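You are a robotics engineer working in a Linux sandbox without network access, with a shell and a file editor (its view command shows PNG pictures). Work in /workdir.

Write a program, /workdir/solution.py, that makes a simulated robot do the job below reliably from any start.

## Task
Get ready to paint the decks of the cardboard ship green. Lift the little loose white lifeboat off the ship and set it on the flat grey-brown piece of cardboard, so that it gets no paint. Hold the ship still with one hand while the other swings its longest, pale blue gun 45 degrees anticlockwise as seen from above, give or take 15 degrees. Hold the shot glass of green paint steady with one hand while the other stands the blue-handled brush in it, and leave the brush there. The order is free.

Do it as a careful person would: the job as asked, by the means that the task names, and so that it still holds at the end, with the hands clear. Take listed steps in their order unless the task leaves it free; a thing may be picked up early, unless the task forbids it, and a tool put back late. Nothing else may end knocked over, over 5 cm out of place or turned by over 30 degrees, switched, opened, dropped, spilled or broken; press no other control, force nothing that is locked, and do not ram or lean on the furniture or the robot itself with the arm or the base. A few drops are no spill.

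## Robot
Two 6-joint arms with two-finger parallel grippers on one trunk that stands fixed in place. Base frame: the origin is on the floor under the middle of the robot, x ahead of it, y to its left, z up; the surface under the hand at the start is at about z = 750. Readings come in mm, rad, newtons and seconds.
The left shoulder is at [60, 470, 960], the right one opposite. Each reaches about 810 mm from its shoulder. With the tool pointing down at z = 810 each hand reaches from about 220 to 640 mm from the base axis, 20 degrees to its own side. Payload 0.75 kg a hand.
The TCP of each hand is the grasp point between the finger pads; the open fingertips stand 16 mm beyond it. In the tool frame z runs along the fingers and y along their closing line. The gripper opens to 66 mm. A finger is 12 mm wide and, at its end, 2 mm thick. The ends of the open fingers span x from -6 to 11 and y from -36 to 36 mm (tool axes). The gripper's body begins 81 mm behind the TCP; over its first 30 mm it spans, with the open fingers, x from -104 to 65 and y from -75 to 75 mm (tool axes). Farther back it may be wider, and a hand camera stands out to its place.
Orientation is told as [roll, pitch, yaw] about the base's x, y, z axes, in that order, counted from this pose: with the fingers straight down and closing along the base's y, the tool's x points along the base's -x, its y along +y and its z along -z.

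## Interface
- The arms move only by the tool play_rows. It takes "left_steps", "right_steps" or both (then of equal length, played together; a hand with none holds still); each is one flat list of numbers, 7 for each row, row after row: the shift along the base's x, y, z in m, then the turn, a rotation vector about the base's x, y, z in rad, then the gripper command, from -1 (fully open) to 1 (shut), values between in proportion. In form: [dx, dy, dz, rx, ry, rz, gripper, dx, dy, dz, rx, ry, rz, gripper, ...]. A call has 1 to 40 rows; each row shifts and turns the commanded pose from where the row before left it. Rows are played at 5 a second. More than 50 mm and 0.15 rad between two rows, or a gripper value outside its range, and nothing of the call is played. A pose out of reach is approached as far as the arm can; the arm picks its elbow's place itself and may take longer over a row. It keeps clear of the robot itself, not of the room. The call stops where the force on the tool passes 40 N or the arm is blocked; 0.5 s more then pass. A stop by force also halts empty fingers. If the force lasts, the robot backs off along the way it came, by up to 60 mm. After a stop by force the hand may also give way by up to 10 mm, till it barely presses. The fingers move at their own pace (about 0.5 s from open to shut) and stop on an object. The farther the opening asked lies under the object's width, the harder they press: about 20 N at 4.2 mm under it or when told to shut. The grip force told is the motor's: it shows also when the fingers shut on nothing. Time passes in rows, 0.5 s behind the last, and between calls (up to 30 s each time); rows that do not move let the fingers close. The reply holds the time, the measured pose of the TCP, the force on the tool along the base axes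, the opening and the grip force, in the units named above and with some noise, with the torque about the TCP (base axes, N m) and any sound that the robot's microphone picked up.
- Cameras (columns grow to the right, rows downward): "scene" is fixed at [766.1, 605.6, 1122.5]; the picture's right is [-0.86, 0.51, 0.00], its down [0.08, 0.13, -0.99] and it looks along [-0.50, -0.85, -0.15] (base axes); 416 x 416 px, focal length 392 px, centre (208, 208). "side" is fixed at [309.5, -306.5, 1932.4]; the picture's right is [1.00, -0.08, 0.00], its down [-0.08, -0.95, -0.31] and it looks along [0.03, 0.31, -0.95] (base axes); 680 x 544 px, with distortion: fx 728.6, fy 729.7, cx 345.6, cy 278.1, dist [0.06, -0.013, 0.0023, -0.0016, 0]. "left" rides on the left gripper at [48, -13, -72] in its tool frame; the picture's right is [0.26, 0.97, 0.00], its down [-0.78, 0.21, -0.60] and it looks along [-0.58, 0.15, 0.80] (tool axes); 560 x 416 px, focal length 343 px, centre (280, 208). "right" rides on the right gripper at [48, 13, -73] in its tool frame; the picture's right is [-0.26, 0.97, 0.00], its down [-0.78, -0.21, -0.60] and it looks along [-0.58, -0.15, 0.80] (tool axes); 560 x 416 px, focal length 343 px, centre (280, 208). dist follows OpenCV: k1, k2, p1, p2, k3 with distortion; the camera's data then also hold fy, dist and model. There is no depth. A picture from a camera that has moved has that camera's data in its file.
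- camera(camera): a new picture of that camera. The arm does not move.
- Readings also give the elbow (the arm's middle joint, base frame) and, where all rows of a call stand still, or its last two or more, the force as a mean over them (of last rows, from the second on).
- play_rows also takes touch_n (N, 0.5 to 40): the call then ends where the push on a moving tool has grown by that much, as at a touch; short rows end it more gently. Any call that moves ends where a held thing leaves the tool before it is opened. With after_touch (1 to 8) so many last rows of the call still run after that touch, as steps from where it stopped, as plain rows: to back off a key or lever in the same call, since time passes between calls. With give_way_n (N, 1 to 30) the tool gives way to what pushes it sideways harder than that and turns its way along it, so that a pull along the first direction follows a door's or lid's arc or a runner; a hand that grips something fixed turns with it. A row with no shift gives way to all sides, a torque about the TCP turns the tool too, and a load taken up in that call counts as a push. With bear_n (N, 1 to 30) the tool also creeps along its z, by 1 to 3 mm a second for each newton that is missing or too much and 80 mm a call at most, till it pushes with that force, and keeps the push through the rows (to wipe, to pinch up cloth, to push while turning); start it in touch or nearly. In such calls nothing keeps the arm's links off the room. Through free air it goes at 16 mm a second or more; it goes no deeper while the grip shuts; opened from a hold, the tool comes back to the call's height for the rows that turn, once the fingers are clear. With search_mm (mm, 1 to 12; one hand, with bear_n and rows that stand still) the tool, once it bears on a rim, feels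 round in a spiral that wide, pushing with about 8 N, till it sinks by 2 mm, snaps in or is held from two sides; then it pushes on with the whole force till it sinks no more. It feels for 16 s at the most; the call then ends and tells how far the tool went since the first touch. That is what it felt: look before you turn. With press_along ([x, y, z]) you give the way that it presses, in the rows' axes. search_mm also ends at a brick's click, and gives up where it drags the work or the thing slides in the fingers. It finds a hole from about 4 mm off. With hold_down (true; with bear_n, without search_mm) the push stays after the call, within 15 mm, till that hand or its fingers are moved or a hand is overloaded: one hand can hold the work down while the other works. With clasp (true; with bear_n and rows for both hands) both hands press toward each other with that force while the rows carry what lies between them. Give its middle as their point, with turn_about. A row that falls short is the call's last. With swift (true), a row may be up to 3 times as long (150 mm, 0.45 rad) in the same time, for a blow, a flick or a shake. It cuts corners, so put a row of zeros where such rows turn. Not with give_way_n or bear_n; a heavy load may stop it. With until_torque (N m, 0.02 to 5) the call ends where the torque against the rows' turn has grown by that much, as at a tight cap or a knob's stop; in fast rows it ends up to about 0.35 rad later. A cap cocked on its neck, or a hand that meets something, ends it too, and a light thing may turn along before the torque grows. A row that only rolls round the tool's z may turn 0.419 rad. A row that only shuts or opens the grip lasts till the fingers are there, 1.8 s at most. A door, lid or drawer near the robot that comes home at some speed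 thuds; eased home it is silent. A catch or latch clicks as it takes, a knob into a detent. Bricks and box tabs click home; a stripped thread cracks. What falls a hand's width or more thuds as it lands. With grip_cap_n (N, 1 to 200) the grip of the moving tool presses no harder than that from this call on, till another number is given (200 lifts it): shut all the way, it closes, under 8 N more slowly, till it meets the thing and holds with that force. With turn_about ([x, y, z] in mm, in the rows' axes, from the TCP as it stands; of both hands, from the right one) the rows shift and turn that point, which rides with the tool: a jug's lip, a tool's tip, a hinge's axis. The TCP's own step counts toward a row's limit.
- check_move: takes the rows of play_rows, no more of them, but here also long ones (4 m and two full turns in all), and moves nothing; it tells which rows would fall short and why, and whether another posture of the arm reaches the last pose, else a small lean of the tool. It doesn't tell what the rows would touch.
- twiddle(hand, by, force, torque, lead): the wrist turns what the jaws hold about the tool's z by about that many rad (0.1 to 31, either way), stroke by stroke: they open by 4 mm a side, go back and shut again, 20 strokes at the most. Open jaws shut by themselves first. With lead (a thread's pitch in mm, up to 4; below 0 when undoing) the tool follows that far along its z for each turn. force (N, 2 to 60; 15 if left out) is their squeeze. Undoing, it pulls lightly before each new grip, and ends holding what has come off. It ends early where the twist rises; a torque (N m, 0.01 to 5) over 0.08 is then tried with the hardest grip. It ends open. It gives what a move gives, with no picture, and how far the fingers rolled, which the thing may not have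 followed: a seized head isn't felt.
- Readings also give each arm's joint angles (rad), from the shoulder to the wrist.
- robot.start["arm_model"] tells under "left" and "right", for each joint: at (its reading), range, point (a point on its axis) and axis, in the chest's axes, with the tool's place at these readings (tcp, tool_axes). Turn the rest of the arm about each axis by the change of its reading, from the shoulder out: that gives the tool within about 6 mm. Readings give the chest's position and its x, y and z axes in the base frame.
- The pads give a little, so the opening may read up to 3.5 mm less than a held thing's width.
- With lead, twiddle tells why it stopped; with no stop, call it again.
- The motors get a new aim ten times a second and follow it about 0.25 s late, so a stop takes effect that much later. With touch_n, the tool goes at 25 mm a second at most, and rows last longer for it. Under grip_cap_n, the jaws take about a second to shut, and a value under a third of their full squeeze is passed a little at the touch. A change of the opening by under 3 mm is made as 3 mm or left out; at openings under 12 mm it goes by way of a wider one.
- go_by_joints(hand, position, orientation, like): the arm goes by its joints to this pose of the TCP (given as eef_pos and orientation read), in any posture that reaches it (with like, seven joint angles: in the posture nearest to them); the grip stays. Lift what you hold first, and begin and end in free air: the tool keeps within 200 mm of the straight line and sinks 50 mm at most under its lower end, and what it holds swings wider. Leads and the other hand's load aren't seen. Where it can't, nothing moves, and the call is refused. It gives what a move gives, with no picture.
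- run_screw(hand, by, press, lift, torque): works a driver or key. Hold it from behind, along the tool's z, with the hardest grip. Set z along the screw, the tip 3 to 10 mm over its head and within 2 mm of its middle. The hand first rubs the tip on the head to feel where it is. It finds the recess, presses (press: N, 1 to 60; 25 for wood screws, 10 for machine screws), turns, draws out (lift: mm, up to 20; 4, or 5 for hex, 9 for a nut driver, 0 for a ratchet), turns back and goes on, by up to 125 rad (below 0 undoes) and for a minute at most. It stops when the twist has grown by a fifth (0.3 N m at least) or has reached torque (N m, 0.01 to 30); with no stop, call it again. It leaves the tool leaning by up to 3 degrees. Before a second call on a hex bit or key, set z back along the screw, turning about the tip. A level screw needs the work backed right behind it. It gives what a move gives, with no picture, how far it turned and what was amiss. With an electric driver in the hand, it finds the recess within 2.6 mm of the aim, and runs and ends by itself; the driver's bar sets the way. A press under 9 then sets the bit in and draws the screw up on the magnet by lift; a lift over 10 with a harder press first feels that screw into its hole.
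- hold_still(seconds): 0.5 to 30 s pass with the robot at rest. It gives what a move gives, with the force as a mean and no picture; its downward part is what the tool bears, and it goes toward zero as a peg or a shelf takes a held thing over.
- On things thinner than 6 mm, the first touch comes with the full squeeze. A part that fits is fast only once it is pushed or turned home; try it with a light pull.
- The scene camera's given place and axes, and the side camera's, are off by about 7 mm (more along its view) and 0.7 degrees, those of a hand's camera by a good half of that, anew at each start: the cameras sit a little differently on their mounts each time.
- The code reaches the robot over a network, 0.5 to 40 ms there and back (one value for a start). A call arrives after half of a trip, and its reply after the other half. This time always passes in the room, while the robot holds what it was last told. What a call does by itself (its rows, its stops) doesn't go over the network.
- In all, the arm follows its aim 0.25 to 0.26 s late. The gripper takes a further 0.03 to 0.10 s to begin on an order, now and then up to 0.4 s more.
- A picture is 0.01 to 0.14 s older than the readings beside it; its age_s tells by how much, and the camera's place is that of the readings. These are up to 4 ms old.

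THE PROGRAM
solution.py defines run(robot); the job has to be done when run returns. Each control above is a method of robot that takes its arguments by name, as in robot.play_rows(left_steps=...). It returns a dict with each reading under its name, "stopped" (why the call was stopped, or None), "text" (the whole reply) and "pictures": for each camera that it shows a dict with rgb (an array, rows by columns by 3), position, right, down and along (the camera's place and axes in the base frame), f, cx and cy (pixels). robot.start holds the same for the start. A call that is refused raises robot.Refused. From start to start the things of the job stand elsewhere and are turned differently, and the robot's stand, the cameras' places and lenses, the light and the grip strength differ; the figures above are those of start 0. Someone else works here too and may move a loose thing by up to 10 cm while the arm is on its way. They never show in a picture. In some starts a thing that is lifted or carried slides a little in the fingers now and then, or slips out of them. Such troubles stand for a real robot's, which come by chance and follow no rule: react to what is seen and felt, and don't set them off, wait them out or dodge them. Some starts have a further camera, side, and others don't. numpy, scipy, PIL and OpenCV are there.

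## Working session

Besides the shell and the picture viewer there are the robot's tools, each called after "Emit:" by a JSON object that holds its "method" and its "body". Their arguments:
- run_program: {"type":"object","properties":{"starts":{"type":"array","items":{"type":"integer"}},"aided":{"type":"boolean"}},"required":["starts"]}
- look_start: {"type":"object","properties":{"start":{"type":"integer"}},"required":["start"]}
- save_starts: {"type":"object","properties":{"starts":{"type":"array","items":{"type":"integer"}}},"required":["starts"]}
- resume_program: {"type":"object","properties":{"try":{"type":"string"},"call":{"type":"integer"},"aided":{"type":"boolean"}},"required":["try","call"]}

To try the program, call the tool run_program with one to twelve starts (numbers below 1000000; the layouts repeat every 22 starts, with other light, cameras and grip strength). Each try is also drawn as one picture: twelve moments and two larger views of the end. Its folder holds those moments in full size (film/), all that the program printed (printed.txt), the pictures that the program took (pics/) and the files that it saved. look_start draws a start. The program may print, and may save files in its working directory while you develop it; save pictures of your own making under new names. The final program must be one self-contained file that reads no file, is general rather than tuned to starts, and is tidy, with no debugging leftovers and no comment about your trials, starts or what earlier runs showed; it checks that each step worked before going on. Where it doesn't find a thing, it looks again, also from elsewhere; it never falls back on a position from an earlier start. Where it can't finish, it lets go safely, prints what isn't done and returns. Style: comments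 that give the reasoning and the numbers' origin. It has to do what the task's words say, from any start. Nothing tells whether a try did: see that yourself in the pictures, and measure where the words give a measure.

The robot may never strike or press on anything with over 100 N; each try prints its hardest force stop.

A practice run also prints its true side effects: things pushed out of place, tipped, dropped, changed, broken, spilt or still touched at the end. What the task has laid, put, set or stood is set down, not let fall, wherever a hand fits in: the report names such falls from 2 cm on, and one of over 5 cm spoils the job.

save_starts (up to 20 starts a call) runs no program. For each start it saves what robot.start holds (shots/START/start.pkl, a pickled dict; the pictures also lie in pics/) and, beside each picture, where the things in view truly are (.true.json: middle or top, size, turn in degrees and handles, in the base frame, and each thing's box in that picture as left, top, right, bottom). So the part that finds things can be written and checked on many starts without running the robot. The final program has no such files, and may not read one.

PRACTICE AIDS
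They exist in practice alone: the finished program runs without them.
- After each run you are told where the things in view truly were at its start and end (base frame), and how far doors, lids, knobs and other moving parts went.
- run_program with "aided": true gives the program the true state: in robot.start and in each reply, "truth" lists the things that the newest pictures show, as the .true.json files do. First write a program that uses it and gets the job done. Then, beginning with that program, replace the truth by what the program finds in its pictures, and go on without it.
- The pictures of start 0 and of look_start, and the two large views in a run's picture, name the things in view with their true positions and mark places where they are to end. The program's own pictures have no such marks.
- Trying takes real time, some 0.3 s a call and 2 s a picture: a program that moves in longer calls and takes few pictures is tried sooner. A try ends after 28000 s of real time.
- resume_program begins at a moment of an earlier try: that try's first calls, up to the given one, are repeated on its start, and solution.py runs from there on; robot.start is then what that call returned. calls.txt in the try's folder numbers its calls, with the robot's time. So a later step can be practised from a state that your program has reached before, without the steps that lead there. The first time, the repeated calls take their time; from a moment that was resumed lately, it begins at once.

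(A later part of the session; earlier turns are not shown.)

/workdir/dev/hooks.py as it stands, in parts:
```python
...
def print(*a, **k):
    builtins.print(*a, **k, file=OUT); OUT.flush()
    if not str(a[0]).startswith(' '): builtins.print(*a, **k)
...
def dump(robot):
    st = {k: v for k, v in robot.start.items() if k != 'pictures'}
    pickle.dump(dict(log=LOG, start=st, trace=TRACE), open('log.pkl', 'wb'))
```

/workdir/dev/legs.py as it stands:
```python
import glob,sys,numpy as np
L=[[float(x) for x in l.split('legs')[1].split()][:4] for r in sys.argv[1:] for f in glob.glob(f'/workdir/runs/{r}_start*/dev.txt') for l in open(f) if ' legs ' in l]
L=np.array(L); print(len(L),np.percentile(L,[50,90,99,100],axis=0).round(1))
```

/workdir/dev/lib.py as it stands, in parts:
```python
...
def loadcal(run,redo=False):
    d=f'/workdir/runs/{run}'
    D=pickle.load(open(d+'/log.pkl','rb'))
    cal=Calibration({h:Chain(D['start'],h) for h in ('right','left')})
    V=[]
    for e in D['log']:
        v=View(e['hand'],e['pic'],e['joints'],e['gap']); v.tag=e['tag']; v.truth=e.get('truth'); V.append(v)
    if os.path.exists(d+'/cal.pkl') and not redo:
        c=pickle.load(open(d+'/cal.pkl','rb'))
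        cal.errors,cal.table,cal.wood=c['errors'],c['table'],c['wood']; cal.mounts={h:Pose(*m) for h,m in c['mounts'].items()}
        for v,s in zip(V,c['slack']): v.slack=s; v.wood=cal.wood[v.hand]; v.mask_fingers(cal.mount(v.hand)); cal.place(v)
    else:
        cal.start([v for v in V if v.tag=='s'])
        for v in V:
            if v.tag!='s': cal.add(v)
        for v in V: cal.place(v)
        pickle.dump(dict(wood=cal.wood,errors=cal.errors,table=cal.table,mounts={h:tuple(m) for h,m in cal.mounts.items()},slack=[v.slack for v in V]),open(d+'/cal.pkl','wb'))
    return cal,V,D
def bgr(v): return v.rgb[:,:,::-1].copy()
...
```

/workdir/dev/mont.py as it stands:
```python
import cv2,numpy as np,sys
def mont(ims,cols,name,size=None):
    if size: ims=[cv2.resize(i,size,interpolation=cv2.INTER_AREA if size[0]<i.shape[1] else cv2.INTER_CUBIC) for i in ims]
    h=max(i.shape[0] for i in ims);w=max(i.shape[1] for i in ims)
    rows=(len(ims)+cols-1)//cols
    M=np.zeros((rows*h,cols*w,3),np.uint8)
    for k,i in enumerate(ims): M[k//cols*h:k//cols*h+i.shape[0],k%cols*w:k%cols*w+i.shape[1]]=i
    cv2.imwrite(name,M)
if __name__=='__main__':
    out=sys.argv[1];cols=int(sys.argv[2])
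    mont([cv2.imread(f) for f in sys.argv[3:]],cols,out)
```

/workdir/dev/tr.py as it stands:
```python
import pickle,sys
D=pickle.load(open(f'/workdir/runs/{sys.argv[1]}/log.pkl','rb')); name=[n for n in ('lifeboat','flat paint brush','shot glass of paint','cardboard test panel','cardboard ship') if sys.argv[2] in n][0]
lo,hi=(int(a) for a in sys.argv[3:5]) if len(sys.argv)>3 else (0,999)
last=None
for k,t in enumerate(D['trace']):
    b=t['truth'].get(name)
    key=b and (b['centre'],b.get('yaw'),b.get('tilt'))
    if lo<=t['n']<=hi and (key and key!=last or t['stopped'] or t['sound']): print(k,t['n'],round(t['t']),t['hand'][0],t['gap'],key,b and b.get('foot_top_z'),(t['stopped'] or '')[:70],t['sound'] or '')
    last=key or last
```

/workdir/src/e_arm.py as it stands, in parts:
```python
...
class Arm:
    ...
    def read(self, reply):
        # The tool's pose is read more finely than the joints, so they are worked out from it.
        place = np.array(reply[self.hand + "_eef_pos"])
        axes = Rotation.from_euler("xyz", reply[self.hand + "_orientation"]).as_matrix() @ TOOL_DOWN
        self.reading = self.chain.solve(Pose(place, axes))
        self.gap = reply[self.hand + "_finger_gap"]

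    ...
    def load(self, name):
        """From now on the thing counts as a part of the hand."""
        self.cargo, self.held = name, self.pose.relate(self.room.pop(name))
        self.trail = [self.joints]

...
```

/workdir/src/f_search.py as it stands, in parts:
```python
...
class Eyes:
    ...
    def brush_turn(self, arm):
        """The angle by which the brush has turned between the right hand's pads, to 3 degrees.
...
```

View /workdir/view/a.png

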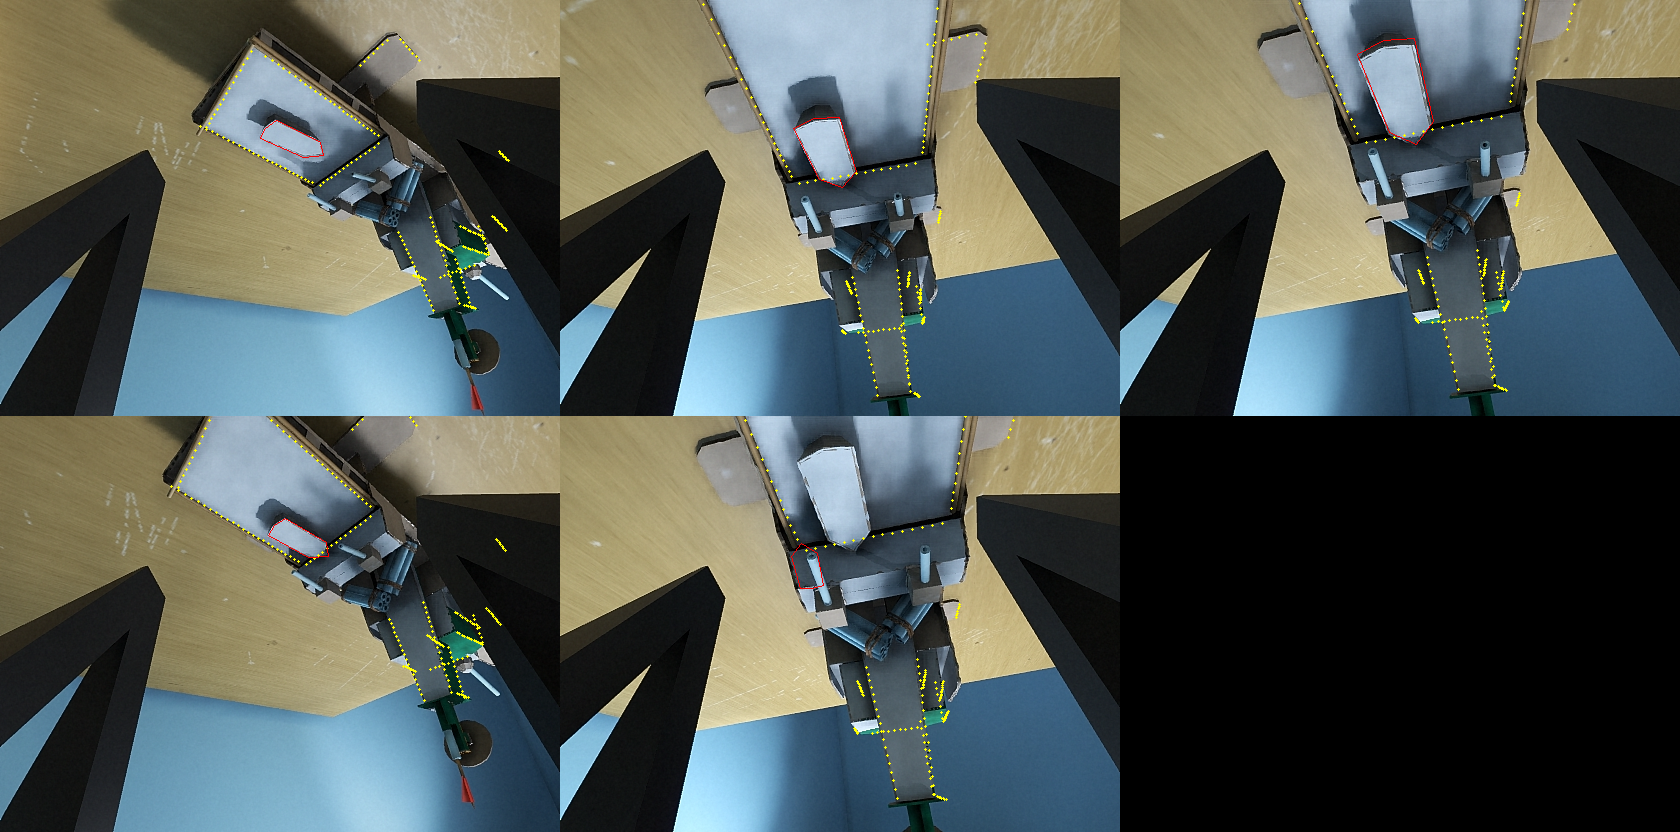

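```bash
cd /workdir/dev; python tr.py 022_start78 brush 20 31; python tr.py 022_start74 brush 20 26; python tr.py 022_start76 brush 20 26; cat > x4.py <<'E'
from lib import *
ims=[]
for run,ks in (('022_start78',(22,23,27,28)),('022_start76',(22,23))):
    cal,V,D=loadcal(run)
    ims+=[bgr(V[k]) for k in ks]
mont(ims,3,'../view/a.png')
E
python x4.py
```

```text
133 21 238 r 6.2 ([398.0, -104.0, 754.0], 85.0, 0) [750.0, 759.0]  
134 21 240 r 6.2 ([399.0, -103.0, 787.0], 85.0, 1) [782.0, 792.0]  
135 21 242 r 6.2 ([399.0, -106.0, 813.0], 85.0, 0) [809.0, 817.0]  
136 21 244 l 65.9 ([399.0, -105.0, 814.0], 85.0, 1) [810.0, 818.0]  
138 21 247 l 65.9 ([400.0, -105.0, 815.0], 85.0, 1) [811.0, 819.0]  
139 21 249 l 65.9 ([400.0, -104.0, 816.0], 85.0, 1) [812.0, 820.0]  
141 22 253 l 65.9 ([400.0, -104.0, 817.0], 85.0, 1) [812.0, 821.0]  
143 22 257 l 65.9 ([400.0, -103.0, 818.0], 85.0, 1) [813.0, 823.0]  
145 22 261 l 65.9 ([400.0, -103.0, 819.0], 85.0, 1) [814.0, 824.0]  
146 22 262 l 65.9 ([400.0, -103.0, 819.0], 86.0, 1) [814.0, 824.0]  
148 22 264 l 65.9 ([400.0, -103.0, 820.0], 86.0, 1) [815.0, 825.0]  
149 22 268 l 38.6 ([401.0, -103.0, 820.0], 86.0, 1) [815.0, 825.0]  
150 22 270 r 6.2 ([417.0, -88.0, 968.0], 87.0, 17) [936.0, 999.0]  
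151 22 272 r 6.2 ([402.0, -102.0, 1094.0], 90.0, 32) [1041.0, 1148.0]  
152 22 274 r 6.2 ([409.0, -34.0, 1062.0], 43.0, 33) [1009.0, 1115.0]  
153 22 277 r 6.2 ([422.0, 31.0, 1041.0], 13.0, 58) [1011.0, 1071.0]  
154 22 278 r 6.2 ([437.0, 79.0, 1015.0], 0.0, 78) [915.0, 1114.0]  
155 22 280 r 6.2 ([448.0, 119.0, 980.0], -121.0, 90) [853.0, 1106.0]  
156 22 281 r 6.2 ([448.0, 119.0, 980.0], -124.0, 90) [853.0, 1106.0]  
157 23 284 r 6.2 ([453.0, 118.0, 950.0], 92.0, 95) [823.0, 1076.0]  
158 23 285 r 6.2 ([451.0, 118.0, 935.0], 91.0, 96) [809.0, 1061.0]  
159 23 287 r 6.2 ([449.0, 117.0, 920.0], 92.0, 95) [793.0, 1046.0]  
160 23 288 r 6.2 ([449.0, 117.0, 911.0], 95.0, 95) [785.0, 1038.0]  
161 23 289 r 6.2 ([448.0, 118.0, 909.0], 92.0, 95) [783.0, 1035.0]  
162 23 290 r 6.2 ([449.0, 119.0, 908.0], 90.0, 96) [782.0, 1035.0]  
163 23 291 l 38.6 ([450.0, 119.0, 908.0], 90.0, 96) [782.0, 1034.0]  
164 24 293 r 6.2 ([450.0, 118.0, 923.0], 96.0, 95) [796.0, 1049.0]  
165 24 295 r 6.2 ([449.0, 119.0, 953.0], 98.0, 95) [827.0, 1079.0]  
166 24 297 r 6.2 ([442.0, 111.0, 996.0], -5.0, 87) [871.0, 1120.0]  
167 24 299 r 6.2 ([425.0, 58.0, 1034.0], 6.0, 69) [967.0, 1100.0]  
168 24 301 r 6.2 ([413.0, -5.0, 1060.0], 27.0, 44) [1027.0, 1094.0]  
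169 24 304 r 6.2 ([404.0, -73.0, 1083.0], 71.0, 29) [1019.0, 1147.0]  
170 24 306 r 6.2 ([414.0, -93.0, 992.0], 88.0, 21) [955.0, 1028.0]  
171 24 308 r 6.2 ([403.0, -101.0, 836.0], 86.0, 3) [828.0, 845.0]  
172 24 310 r 6.2 ([397.0, -104.0, 789.0], 86.0, 1) [784.0, 794.0]  
173 24 311 r 6.2 ([396.0, -104.0, 754.0], 86.0, 0) [749.0, 759.0]  
197 26 353 r 6.2 ([397.0, -104.0, 754.0], 86.0, 0) [750.0, 759.0]  
198 26 355 r 6.2 ([398.0, -104.0, 786.0], 86.0, 0) [783.0, 790.0]  
199 26 357 r 6.2 ([396.0, -104.0, 814.0], 86.0, 0) [809.0, 818.0]  
200 26 359 l 65.6 ([397.0, -103.0, 815.0], 86.0, 1) [810.0, 820.0]  
201 26 361 l 65.6 ([397.0, -103.0, 816.0], 86.0, 1) [811.0, 821.0]  
202 26 362 l 65.6 ([397.0, -102.0, 816.0], 86.0, 1) [811.0, 821.0]  
203 26 364 l 65.6 ([397.0, -102.0, 817.0], 86.0, 1) [812.0, 822.0]  
205 27 367 l 65.6 ([397.0, -102.0, 818.0], 86.0, 1) [812.0, 823.0]  
206 27 369 l 65.6 ([398.0, -102.0, 818.0], 86.0, 1) [813.0, 824.0]  
207 27 371 l 65.6 ([398.0, -101.0, 819.0], 86.0, 1) [813.0, 824.0]  
210 27 377 l 65.6 ([398.0, -101.0, 820.0], 86.0, 1) [814.0, 826.0]  
213 27 380 l 65.6 ([398.0, -101.0, 821.0], 86.0, 1) [815.0, 827.0]  
215 27 386 r 6.2 ([413.0, -87.0, 953.0], 87.0, 16) [923.0, 983.0]  
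216 27 388 r 6.2 ([401.0, -101.0, 1095.0], 91.0, 33) [1041.0, 1149.0]  
217 27 390 r 6.2 ([411.0, -35.0, 1064.0], 43.0, 33) [1011.0, 1117.0]  
218 27 392 r 6.2 ([422.0, 33.0, 1041.0], 13.0, 58) [1012.0, 1071.0]  
219 27 394 r 6.2 ([438.0, 80.0, 1013.0], 0.0, 78) [914.0, 1113.0]  
220 27 396 r 6.2 ([454.0, 119.0, 976.0], -128.0, 90) [850.0, 1103.0]  
221 27 397 r 6.2 ([454.0, 119.0, 976.0], -144.0, 90) [850.0, 1103.0]  
222 28 399 r 6.2 ([452.0, 117.0, 949.0], 89.0, 94) [822.0, 1075.0]  
223 28 401 r 6.2 ([451.0, 118.0, 929.0], 99.0, 94) [802.0, 1055.0]  
224 28 402 r 6.2 ([453.0, 118.0, 919.0], 94.0, 94) [793.0, 1046.0]  
225 28 404 r 6.2 ([453.0, 118.0, 910.0], 90.0, 94) [784.0, 1037.0]  
226 28 405 r 6.2 ([452.0, 118.0, 902.0], 94.0, 94) [776.0, 1029.0]  
227 28 406 r 6.2 ([452.0, 118.0, 903.0], 93.0, 94) [777.0, 1030.0]  
228 28 407 l 38.6 ([452.0, 118.0, 904.0], 92.0, 94) [778.0, 1030.0]  
229 29 409 r 6.2 ([441.0, 118.0, 895.0], 41.0, 94) [768.0, 1021.0]  
230 29 411 r 6.2 ([433.0, 117.0, 890.0], 23.0, 94) [764.0, 1015.0]  
231 29 412 r 6.2 ([424.0, 116.0, 886.0], 15.0, 94) [762.0, 1010.0]  
232 29 414 r 6.2 ([418.0, 117.0, 882.0], 14.0, 94) [761.0, 1004.0]  
233 29 416 r 6.2 ([408.0, 116.0, 876.0], 11.0, 94) [758.0, 995.0]  
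234 29 417 r 6.2 ([404.0, 116.0, 874.0], 11.0, 94) [758.0, 990.0]  
235 29 418 r 6.2 ([403.0, 116.0, 874.0], 11.0, 94) [758.0, 989.0]  
236 29 420 r 14.3 ([402.0, 101.0, 866.0], 24.0, 121) [756.0, 976.0]  
237 29 422 r 20.2 ([402.0, 100.0, 866.0], 24.0, 121) [756.0, 976.0]  
244 29 434 l 65.6 ([401.0, 99.0, 864.0], 24.0, 123) [755.0, 973.0]  
133 21 239 r 6.5 ([424.0, -131.0, 754.0], -95.0, 0) [749.0, 759.0]  
134 21 241 r 6.5 ([425.0, -131.0, 785.0], -96.0, 1) [780.0, 789.0]  
135 21 243 r 6.5 ([423.0, -133.0, 810.0], -95.0, 1) [804.0, 817.0]  
136 21 245 l 66.1 ([423.0, -133.0, 812.0], -95.0, 1) [805.0, 818.0]  
137 21 247 l 66.1 ([424.0, -132.0, 812.0], -95.0, 1) [806.0, 818.0]  
138 21 249 l 66.1 ([424.0, -132.0, 813.0], -95.0, 1) [807.0, 819.0]  
139 21 250 l 66.1 ([424.0, -132.0, 814.0], -95.0, 1) [808.0, 820.0]  
141 22 254 l 66.1 ([424.0, -131.0, 815.0], -95.0, 1) [809.0, 820.0]  
143 22 257 l 66.1 ([424.0, -131.0, 816.0], -95.0, 1) [811.0, 821.0]  
144 22 259 l 66.1 ([425.0, -131.0, 816.0], -95.0, 1) [811.0, 821.0]  
145 22 260 l 66.1 ([425.0, -131.0, 817.0], -95.0, 1) [812.0, 822.0]  
146 22 263 l 66.1 ([425.0, -131.0, 817.0], -96.0, 0) [812.0, 822.0]  
147 22 264 l 66.1 ([425.0, -131.0, 818.0], -96.0, 0) [813.0, 823.0]  
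149 22 269 l 38.8 ([425.0, -130.0, 818.0], -96.0, 0) [814.0, 823.0]  
150 22 270 r 6.5 ([437.0, -117.0, 913.0], -95.0, 10) [890.0, 935.0]  
151 22 272 r 6.5 ([379.0, 19.0, 906.0], -86.0, 51) [806.0, 1005.0]  
152 22 274 r 6.5 ([408.0, 107.0, 976.0], -51.0, 89) [850.0, 1103.0]  
153 22 276 r 6.5 ([408.0, 107.0, 976.0], -57.0, 89) [849.0, 1102.0]  
154 23 278 r 6.5 ([401.0, 110.0, 946.0], -20.0, 90) [820.0, 1072.0]  
155 23 279 r 6.5 ([400.0, 110.0, 930.0], -107.0, 90) [803.0, 1056.0]  
156 23 281 r 6.5 ([401.0, 109.0, 916.0], -127.0, 90) [789.0, 1042.0]  
157 23 282 r 6.5 ([402.0, 109.0, 910.0], -88.0, 89) [784.0, 1036.0]  
158 23 283 r 6.5 ([401.0, 109.0, 903.0], -95.0, 89) [776.0, 1029.0]  
159 23 284 l 38.8 ([401.0, 109.0, 903.0], -91.0, 89) [776.0, 1029.0]  
160 24 286 r 6.5 ([392.0, 108.0, 895.0], 6.0, 90) [768.0, 1021.0]  
161 24 288 r 6.5 ([381.0, 106.0, 891.0], 8.0, 90) [766.0, 1016.0]  
162 24 290 r 6.5 ([373.0, 105.0, 887.0], 9.0, 90) [764.0, 1010.0]  
163 24 291 r 6.5 ([366.0, 103.0, 883.0], 10.0, 90) [761.0, 1005.0]  
164 24 293 r 6.5 ([357.0, 102.0, 878.0], 10.0, 90) [760.0, 996.0]  
165 24 294 r 6.5 ([352.0, 101.0, 874.0], 9.0, 90) [758.0, 990.0]  
166 24 295 r 6.5 ([351.0, 100.0, 873.0], 10.0, 90) [758.0, 989.0]  
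167 24 297 r 14.4 ([349.0, 100.0, 869.0], 10.0, 89) [756.0, 981.0]  
168 24 298 r 20.5 ([347.0, 98.0, 868.0], 11.0, 92) [756.0, 979.0]  
174 24 308 r 66.1 ([347.0, 98.0, 868.0], 12.0, 92) [756.0, 980.0]  
175 24 310 l 65.7 ([349.0, 96.0, 867.0], 14.0, 94) [755.0, 979.0]  
128 21 230 r 6.4 ([460.0, -164.0, 754.0], 83.0, 0) [750.0, 758.0]  
129 21 232 r 6.4 ([461.0, -164.0, 784.0], 83.0, 0) [780.0, 789.0]  
130 21 233 r 6.4 ([460.0, -165.0, 815.0], 83.0, 0) [810.0, 819.0]  
131 21 236 l 66.0 ([461.0, -164.0, 816.0], 83.0, 0) [811.0, 820.0]  
133 21 239 l 66.0 ([462.0, -164.0, 817.0], 83.0, 0) [812.0, 822.0]  
134 21 241 l 66.0 ([462.0, -164.0, 818.0], 83.0, 1) [813.0, 823.0]  
136 22 244 l 66.0 ([462.0, -164.0, 819.0], 83.0, 1) [814.0, 824.0]  
137 22 246 l 66.0 ([463.0, -164.0, 819.0], 83.0, 1) [814.0, 824.0]  
138 22 247 l 66.0 ([463.0, -164.0, 820.0], 83.0, 1) [814.0, 825.0]  
141 22 253 l 66.0 ([463.0, -163.0, 821.0], 83.0, 1) [816.0, 826.0]  
144 22 259 l 39.1 ([463.0, -163.0, 822.0], 83.0, 1) [817.0, 828.0]  
145 22 261 r 6.4 ([480.0, -155.0, 972.0], 84.0, 18) [944.0, 1001.0]  
146 22 263 r 6.4 ([465.0, -163.0, 1098.0], 88.0, 32) [1052.0, 1144.0]  
147 22 265 r 6.4 ([470.0, -79.0, 1076.0], 44.0, 31) [1016.0, 1135.0]  
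148 22 267 r 6.4 ([467.0, 8.0, 1052.0], 13.0, 53) [1041.0, 1062.0]  
149 22 269 r 6.4 ([456.0, 86.0, 1023.0], -1.0, 77) [931.0, 1115.0]  
150 22 272 r 6.4 ([438.0, 152.0, 978.0], -113.0, 89) [851.0, 1104.0]  
152 23 274 r 6.4 ([438.0, 154.0, 953.0], 165.0, 90) [827.0, 1079.0]  
153 23 276 r 6.4 ([437.0, 153.0, 931.0], 164.0, 90) [805.0, 1058.0]  
154 23 278 r 6.4 ([437.0, 153.0, 921.0], 152.0, 90) [794.0, 1047.0]  
155 23 279 r 6.4 ([437.0, 152.0, 911.0], -165.0, 90) [785.0, 1038.0]  
156 23 280 r 6.4 ([438.0, 153.0, 908.0], 161.0, 90) [781.0, 1034.0]  
157 23 281 l 39.1 ([438.0, 153.0, 907.0], 167.0, 90) [781.0, 1034.0]  
158 24 283 r 6.4 ([428.0, 153.0, 895.0], -1.0, 90) [769.0, 1022.0]  
159 24 285 r 6.4 ([417.0, 154.0, 897.0], 0.0, 90) [771.0, 1022.0]  
160 24 287 r 6.4 ([407.0, 155.0, 892.0], 0.0, 90) [768.0, 1016.0]  
161 24 288 r 6.4 ([400.0, 154.0, 890.0], 0.0, 90) [768.0, 1012.0]  
162 24 290 r 6.4 ([390.0, 154.0, 886.0], 0.0, 90) [768.0, 1005.0]  
163 24 291 r 6.4 ([384.0, 153.0, 882.0], 0.0, 90) [766.0, 998.0]  
164 24 292 r 6.4 ([383.0, 154.0, 882.0], 0.0, 90) [767.0, 998.0]  
165 24 294 r 14.4 ([386.0, 153.0, 869.0], -1.0, 90) [756.0, 983.0]  
166 24 296 r 20.4 ([384.0, 153.0, 868.0], -1.0, 92) [755.0, 980.0]  
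173 24 308 l 66.0 ([384.0, 153.0, 867.0], -1.0, 92) [755.0, 979.0]  
```

View /workdir/view/a.png

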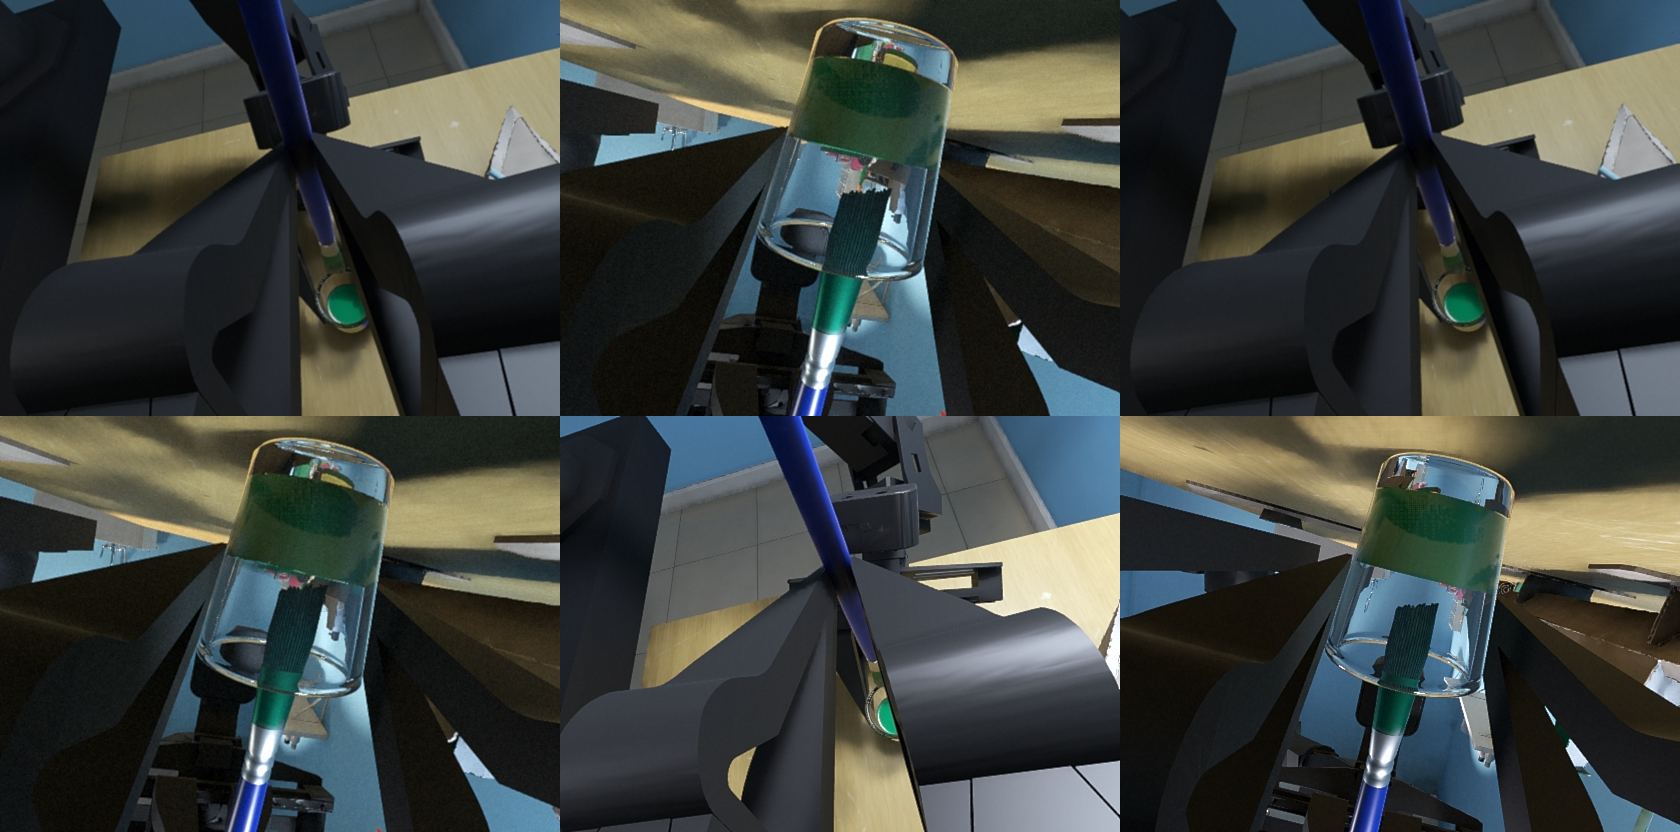

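```bash
cd /workdir/dev; python - <<'E'
import pickle
D=pickle.load(open('turnset.pkl','rb')); print(type(D),len(D),type(D[0]), D[0].keys() if isinstance(D[0],dict) else [type(x) for x in D[0]])
E
grep -l turnset *.py; cat > x5.py <<'E'
# collect brush_turn / brush_shift views of all runs with the same insertion scheme
from lib import *
import re
out=[]
for d in sorted(glob.glob('/workdir/runs/0[12][0-9]_start*')):
    run=os.path.basename(d)
    if int(run[:3])<17 or not os.path.exists(d+'/log.pkl'): continue
    txt=open(d+'/dev.txt').read()
    D=pickle.load(open(d+'/log.pkl','rb')); L=D['log']
    for m in re.finditer(r' (\d+):brush_turn.* (\S+)\n',txt):
        k=int(m[1]); e=L[k]
        out.append(dict(run=run,k=k,est=m[2],rgb=e['pic']['rgb'],nxt=L[k+1]['pic']['rgb'] if k+1<len(L) and L[k+1]['hand']=='left' else None))
pickle.dump(out,open('turn2.pkl','wb'))
print(len(out),sorted((float(o['est']),o['run']) for o in out if o['est']!='None')[:8])
sel=sorted((o for o in out if o['est']!='None'),key=lambda o:float(o['est']))
sel=sel[:6]+sel[-3:]+sel[30:33]
ims=[cv2.putText(cv2.resize((255*(o['rgb'][:170,200:350,::-1]/255.)**0.6).astype(np.uint8),None,fx=2.5,fy=2.5,interpolation=cv2.INTER_CUBIC),o['run']+' '+o['est'],(5,415),0,.6,(0,255,255),1) for o in sel]
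mont(ims,4,'../view/a.png')
E
python x5.py
```

```text
<class 'list'> 96 <class 'dict'> dict_keys(['run', 'k', 'rgb', 'wood', 'f', 'mount', 'gap', 'first', 'R'])
v1.py
v2.py
v3.py
v6.py
68 [(-6.8, '017_start30'), (-5.7, '022_start78'), (-5.1, '022_start78'), (-3.8, '022_start74'), (-2.5, '019_start2'), (-2.0, '022_start72'), (-1.1, '020_start53'), (-1.1, '022_start80')]
```

View /workdir/view/a.png

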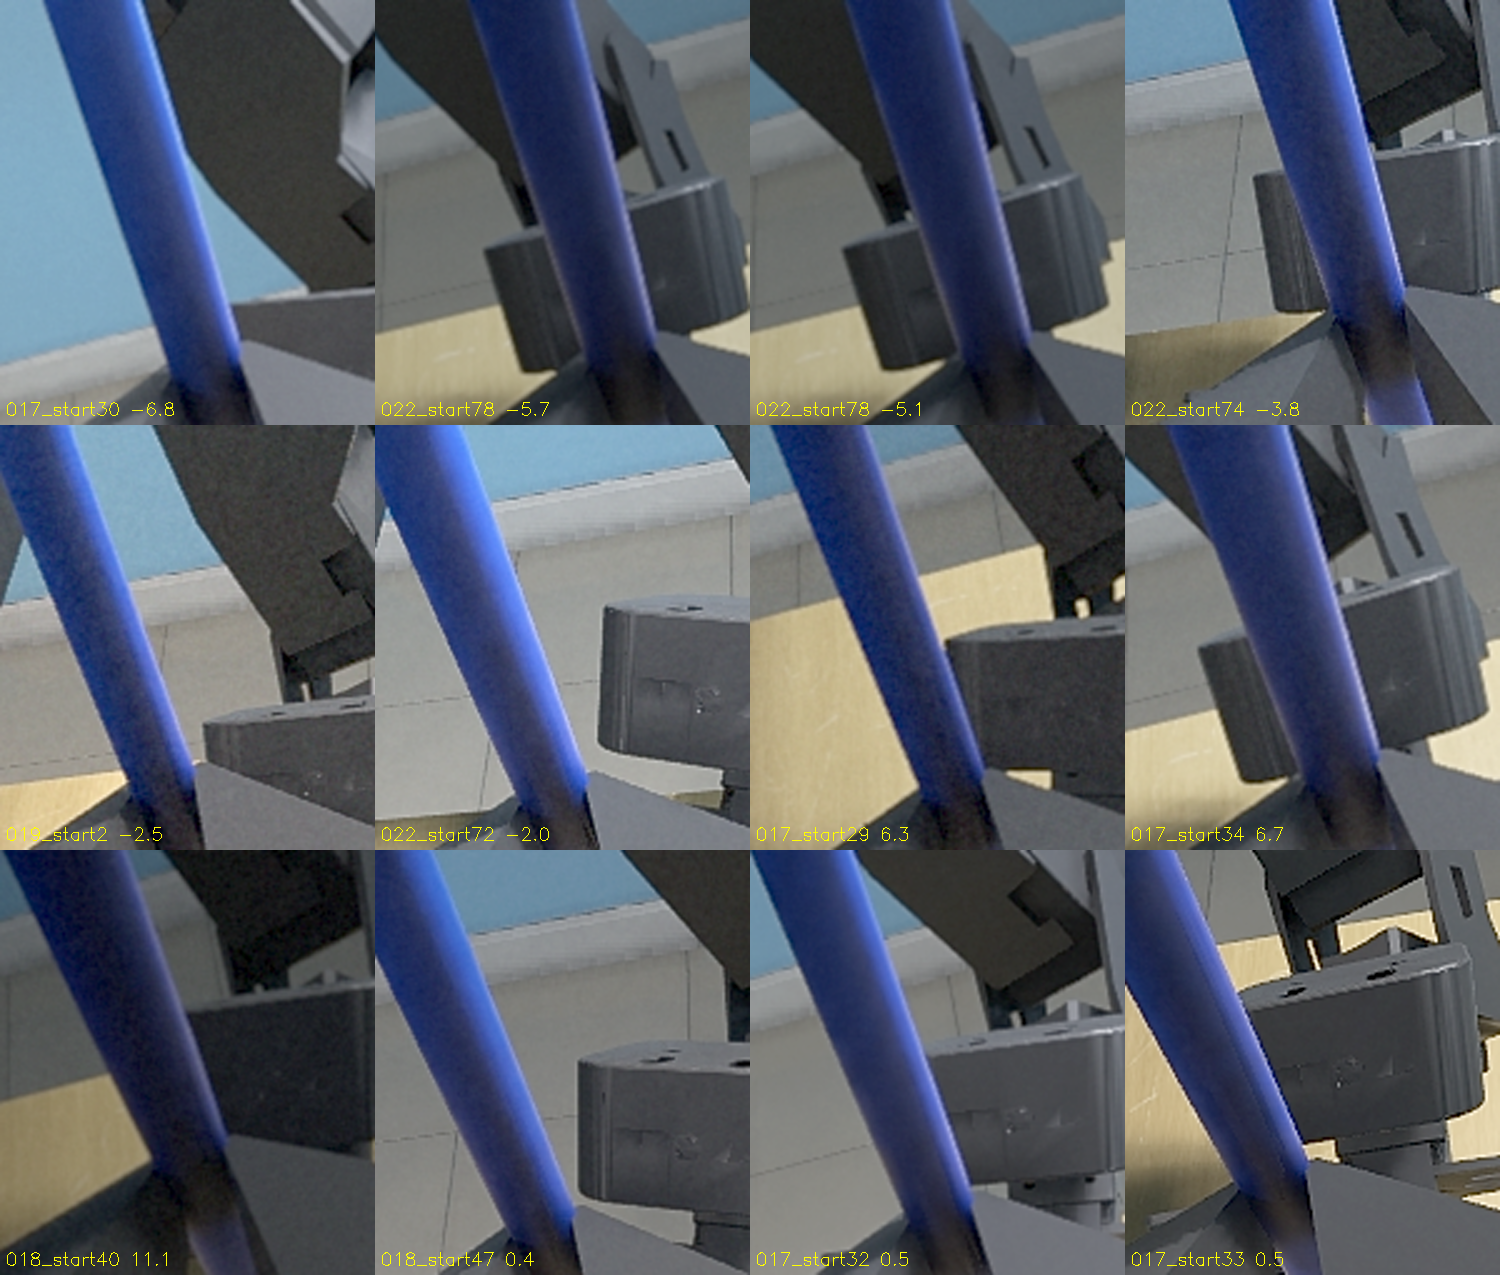

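```bash
cd /workdir; ls dev src dev/src* 2>/dev/null | head -100; wc -l $(find . -path '*src/*.py' | grep -v src_0); cat dev/build.sh
```

```text
dev:
ba.py
ba_005_start2.pkl
ba_005_start3.pkl
base0.py
boatposes.pkl
boatset.pkl
boatset.py
bt.py
bt2.py
bt3.py
bt4.py
bt5.py
build.sh
crop.py
e1.py
e2.py
e3.py
e4.py
e5.py
e6.py
e7.py
ed.py
err.py
fake.py
fing.py
fit.py
hooks.py
lay.py
legs.py
lib.py
mont.py
o0.txt
o1.txt
ov.py
plane.py
r1.py
r2.py
r3.py
recal.py
rect.py
sh.py
show.py
sm.py
solution_014.py
src_014
src_018
src_019
src_021
t1.py
t10.py
t11.py
t12.py
t13.py
t14.py
t15.py
t16.py
t17.py
t18.py
t19.py
t2.py
t20.py
t3.py
t4.py
t5.py
t6.py
t7.py
t8.py
t9.py
tab.py
tr.py
turn2.pkl
turnset.pkl
u1.py
u10.py
u11.py
u12.py
u13.py
u14.py
u2.py
u3.py
u4.py
u5.py
u6.py
u7.py
u8.py
u9.py
v1.py
v2.py
v3.py
v4.py
v5.py
v6.py
v7.py
w1.py
w2.py
w3.py
w4.py
w5.py
w6.py
  415 ./src/g_job.py
  377 ./src/b_views.py
   82 ./src/d_room.py
  222 ./src/f_search.py
  166 ./src/a_geometry.py
  217 ./src/e_arm.py
  267 ./src/c_things.py
 1746 total
#!/bin/bash
cd /workdir; if [ -n "$1" ]; then cat src/*.py dev/hooks.py dev/$1.py > solution.py; else cat src/*.py > solution.py; fi; python -m py_compile solution.py && wc -l solution.py
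```

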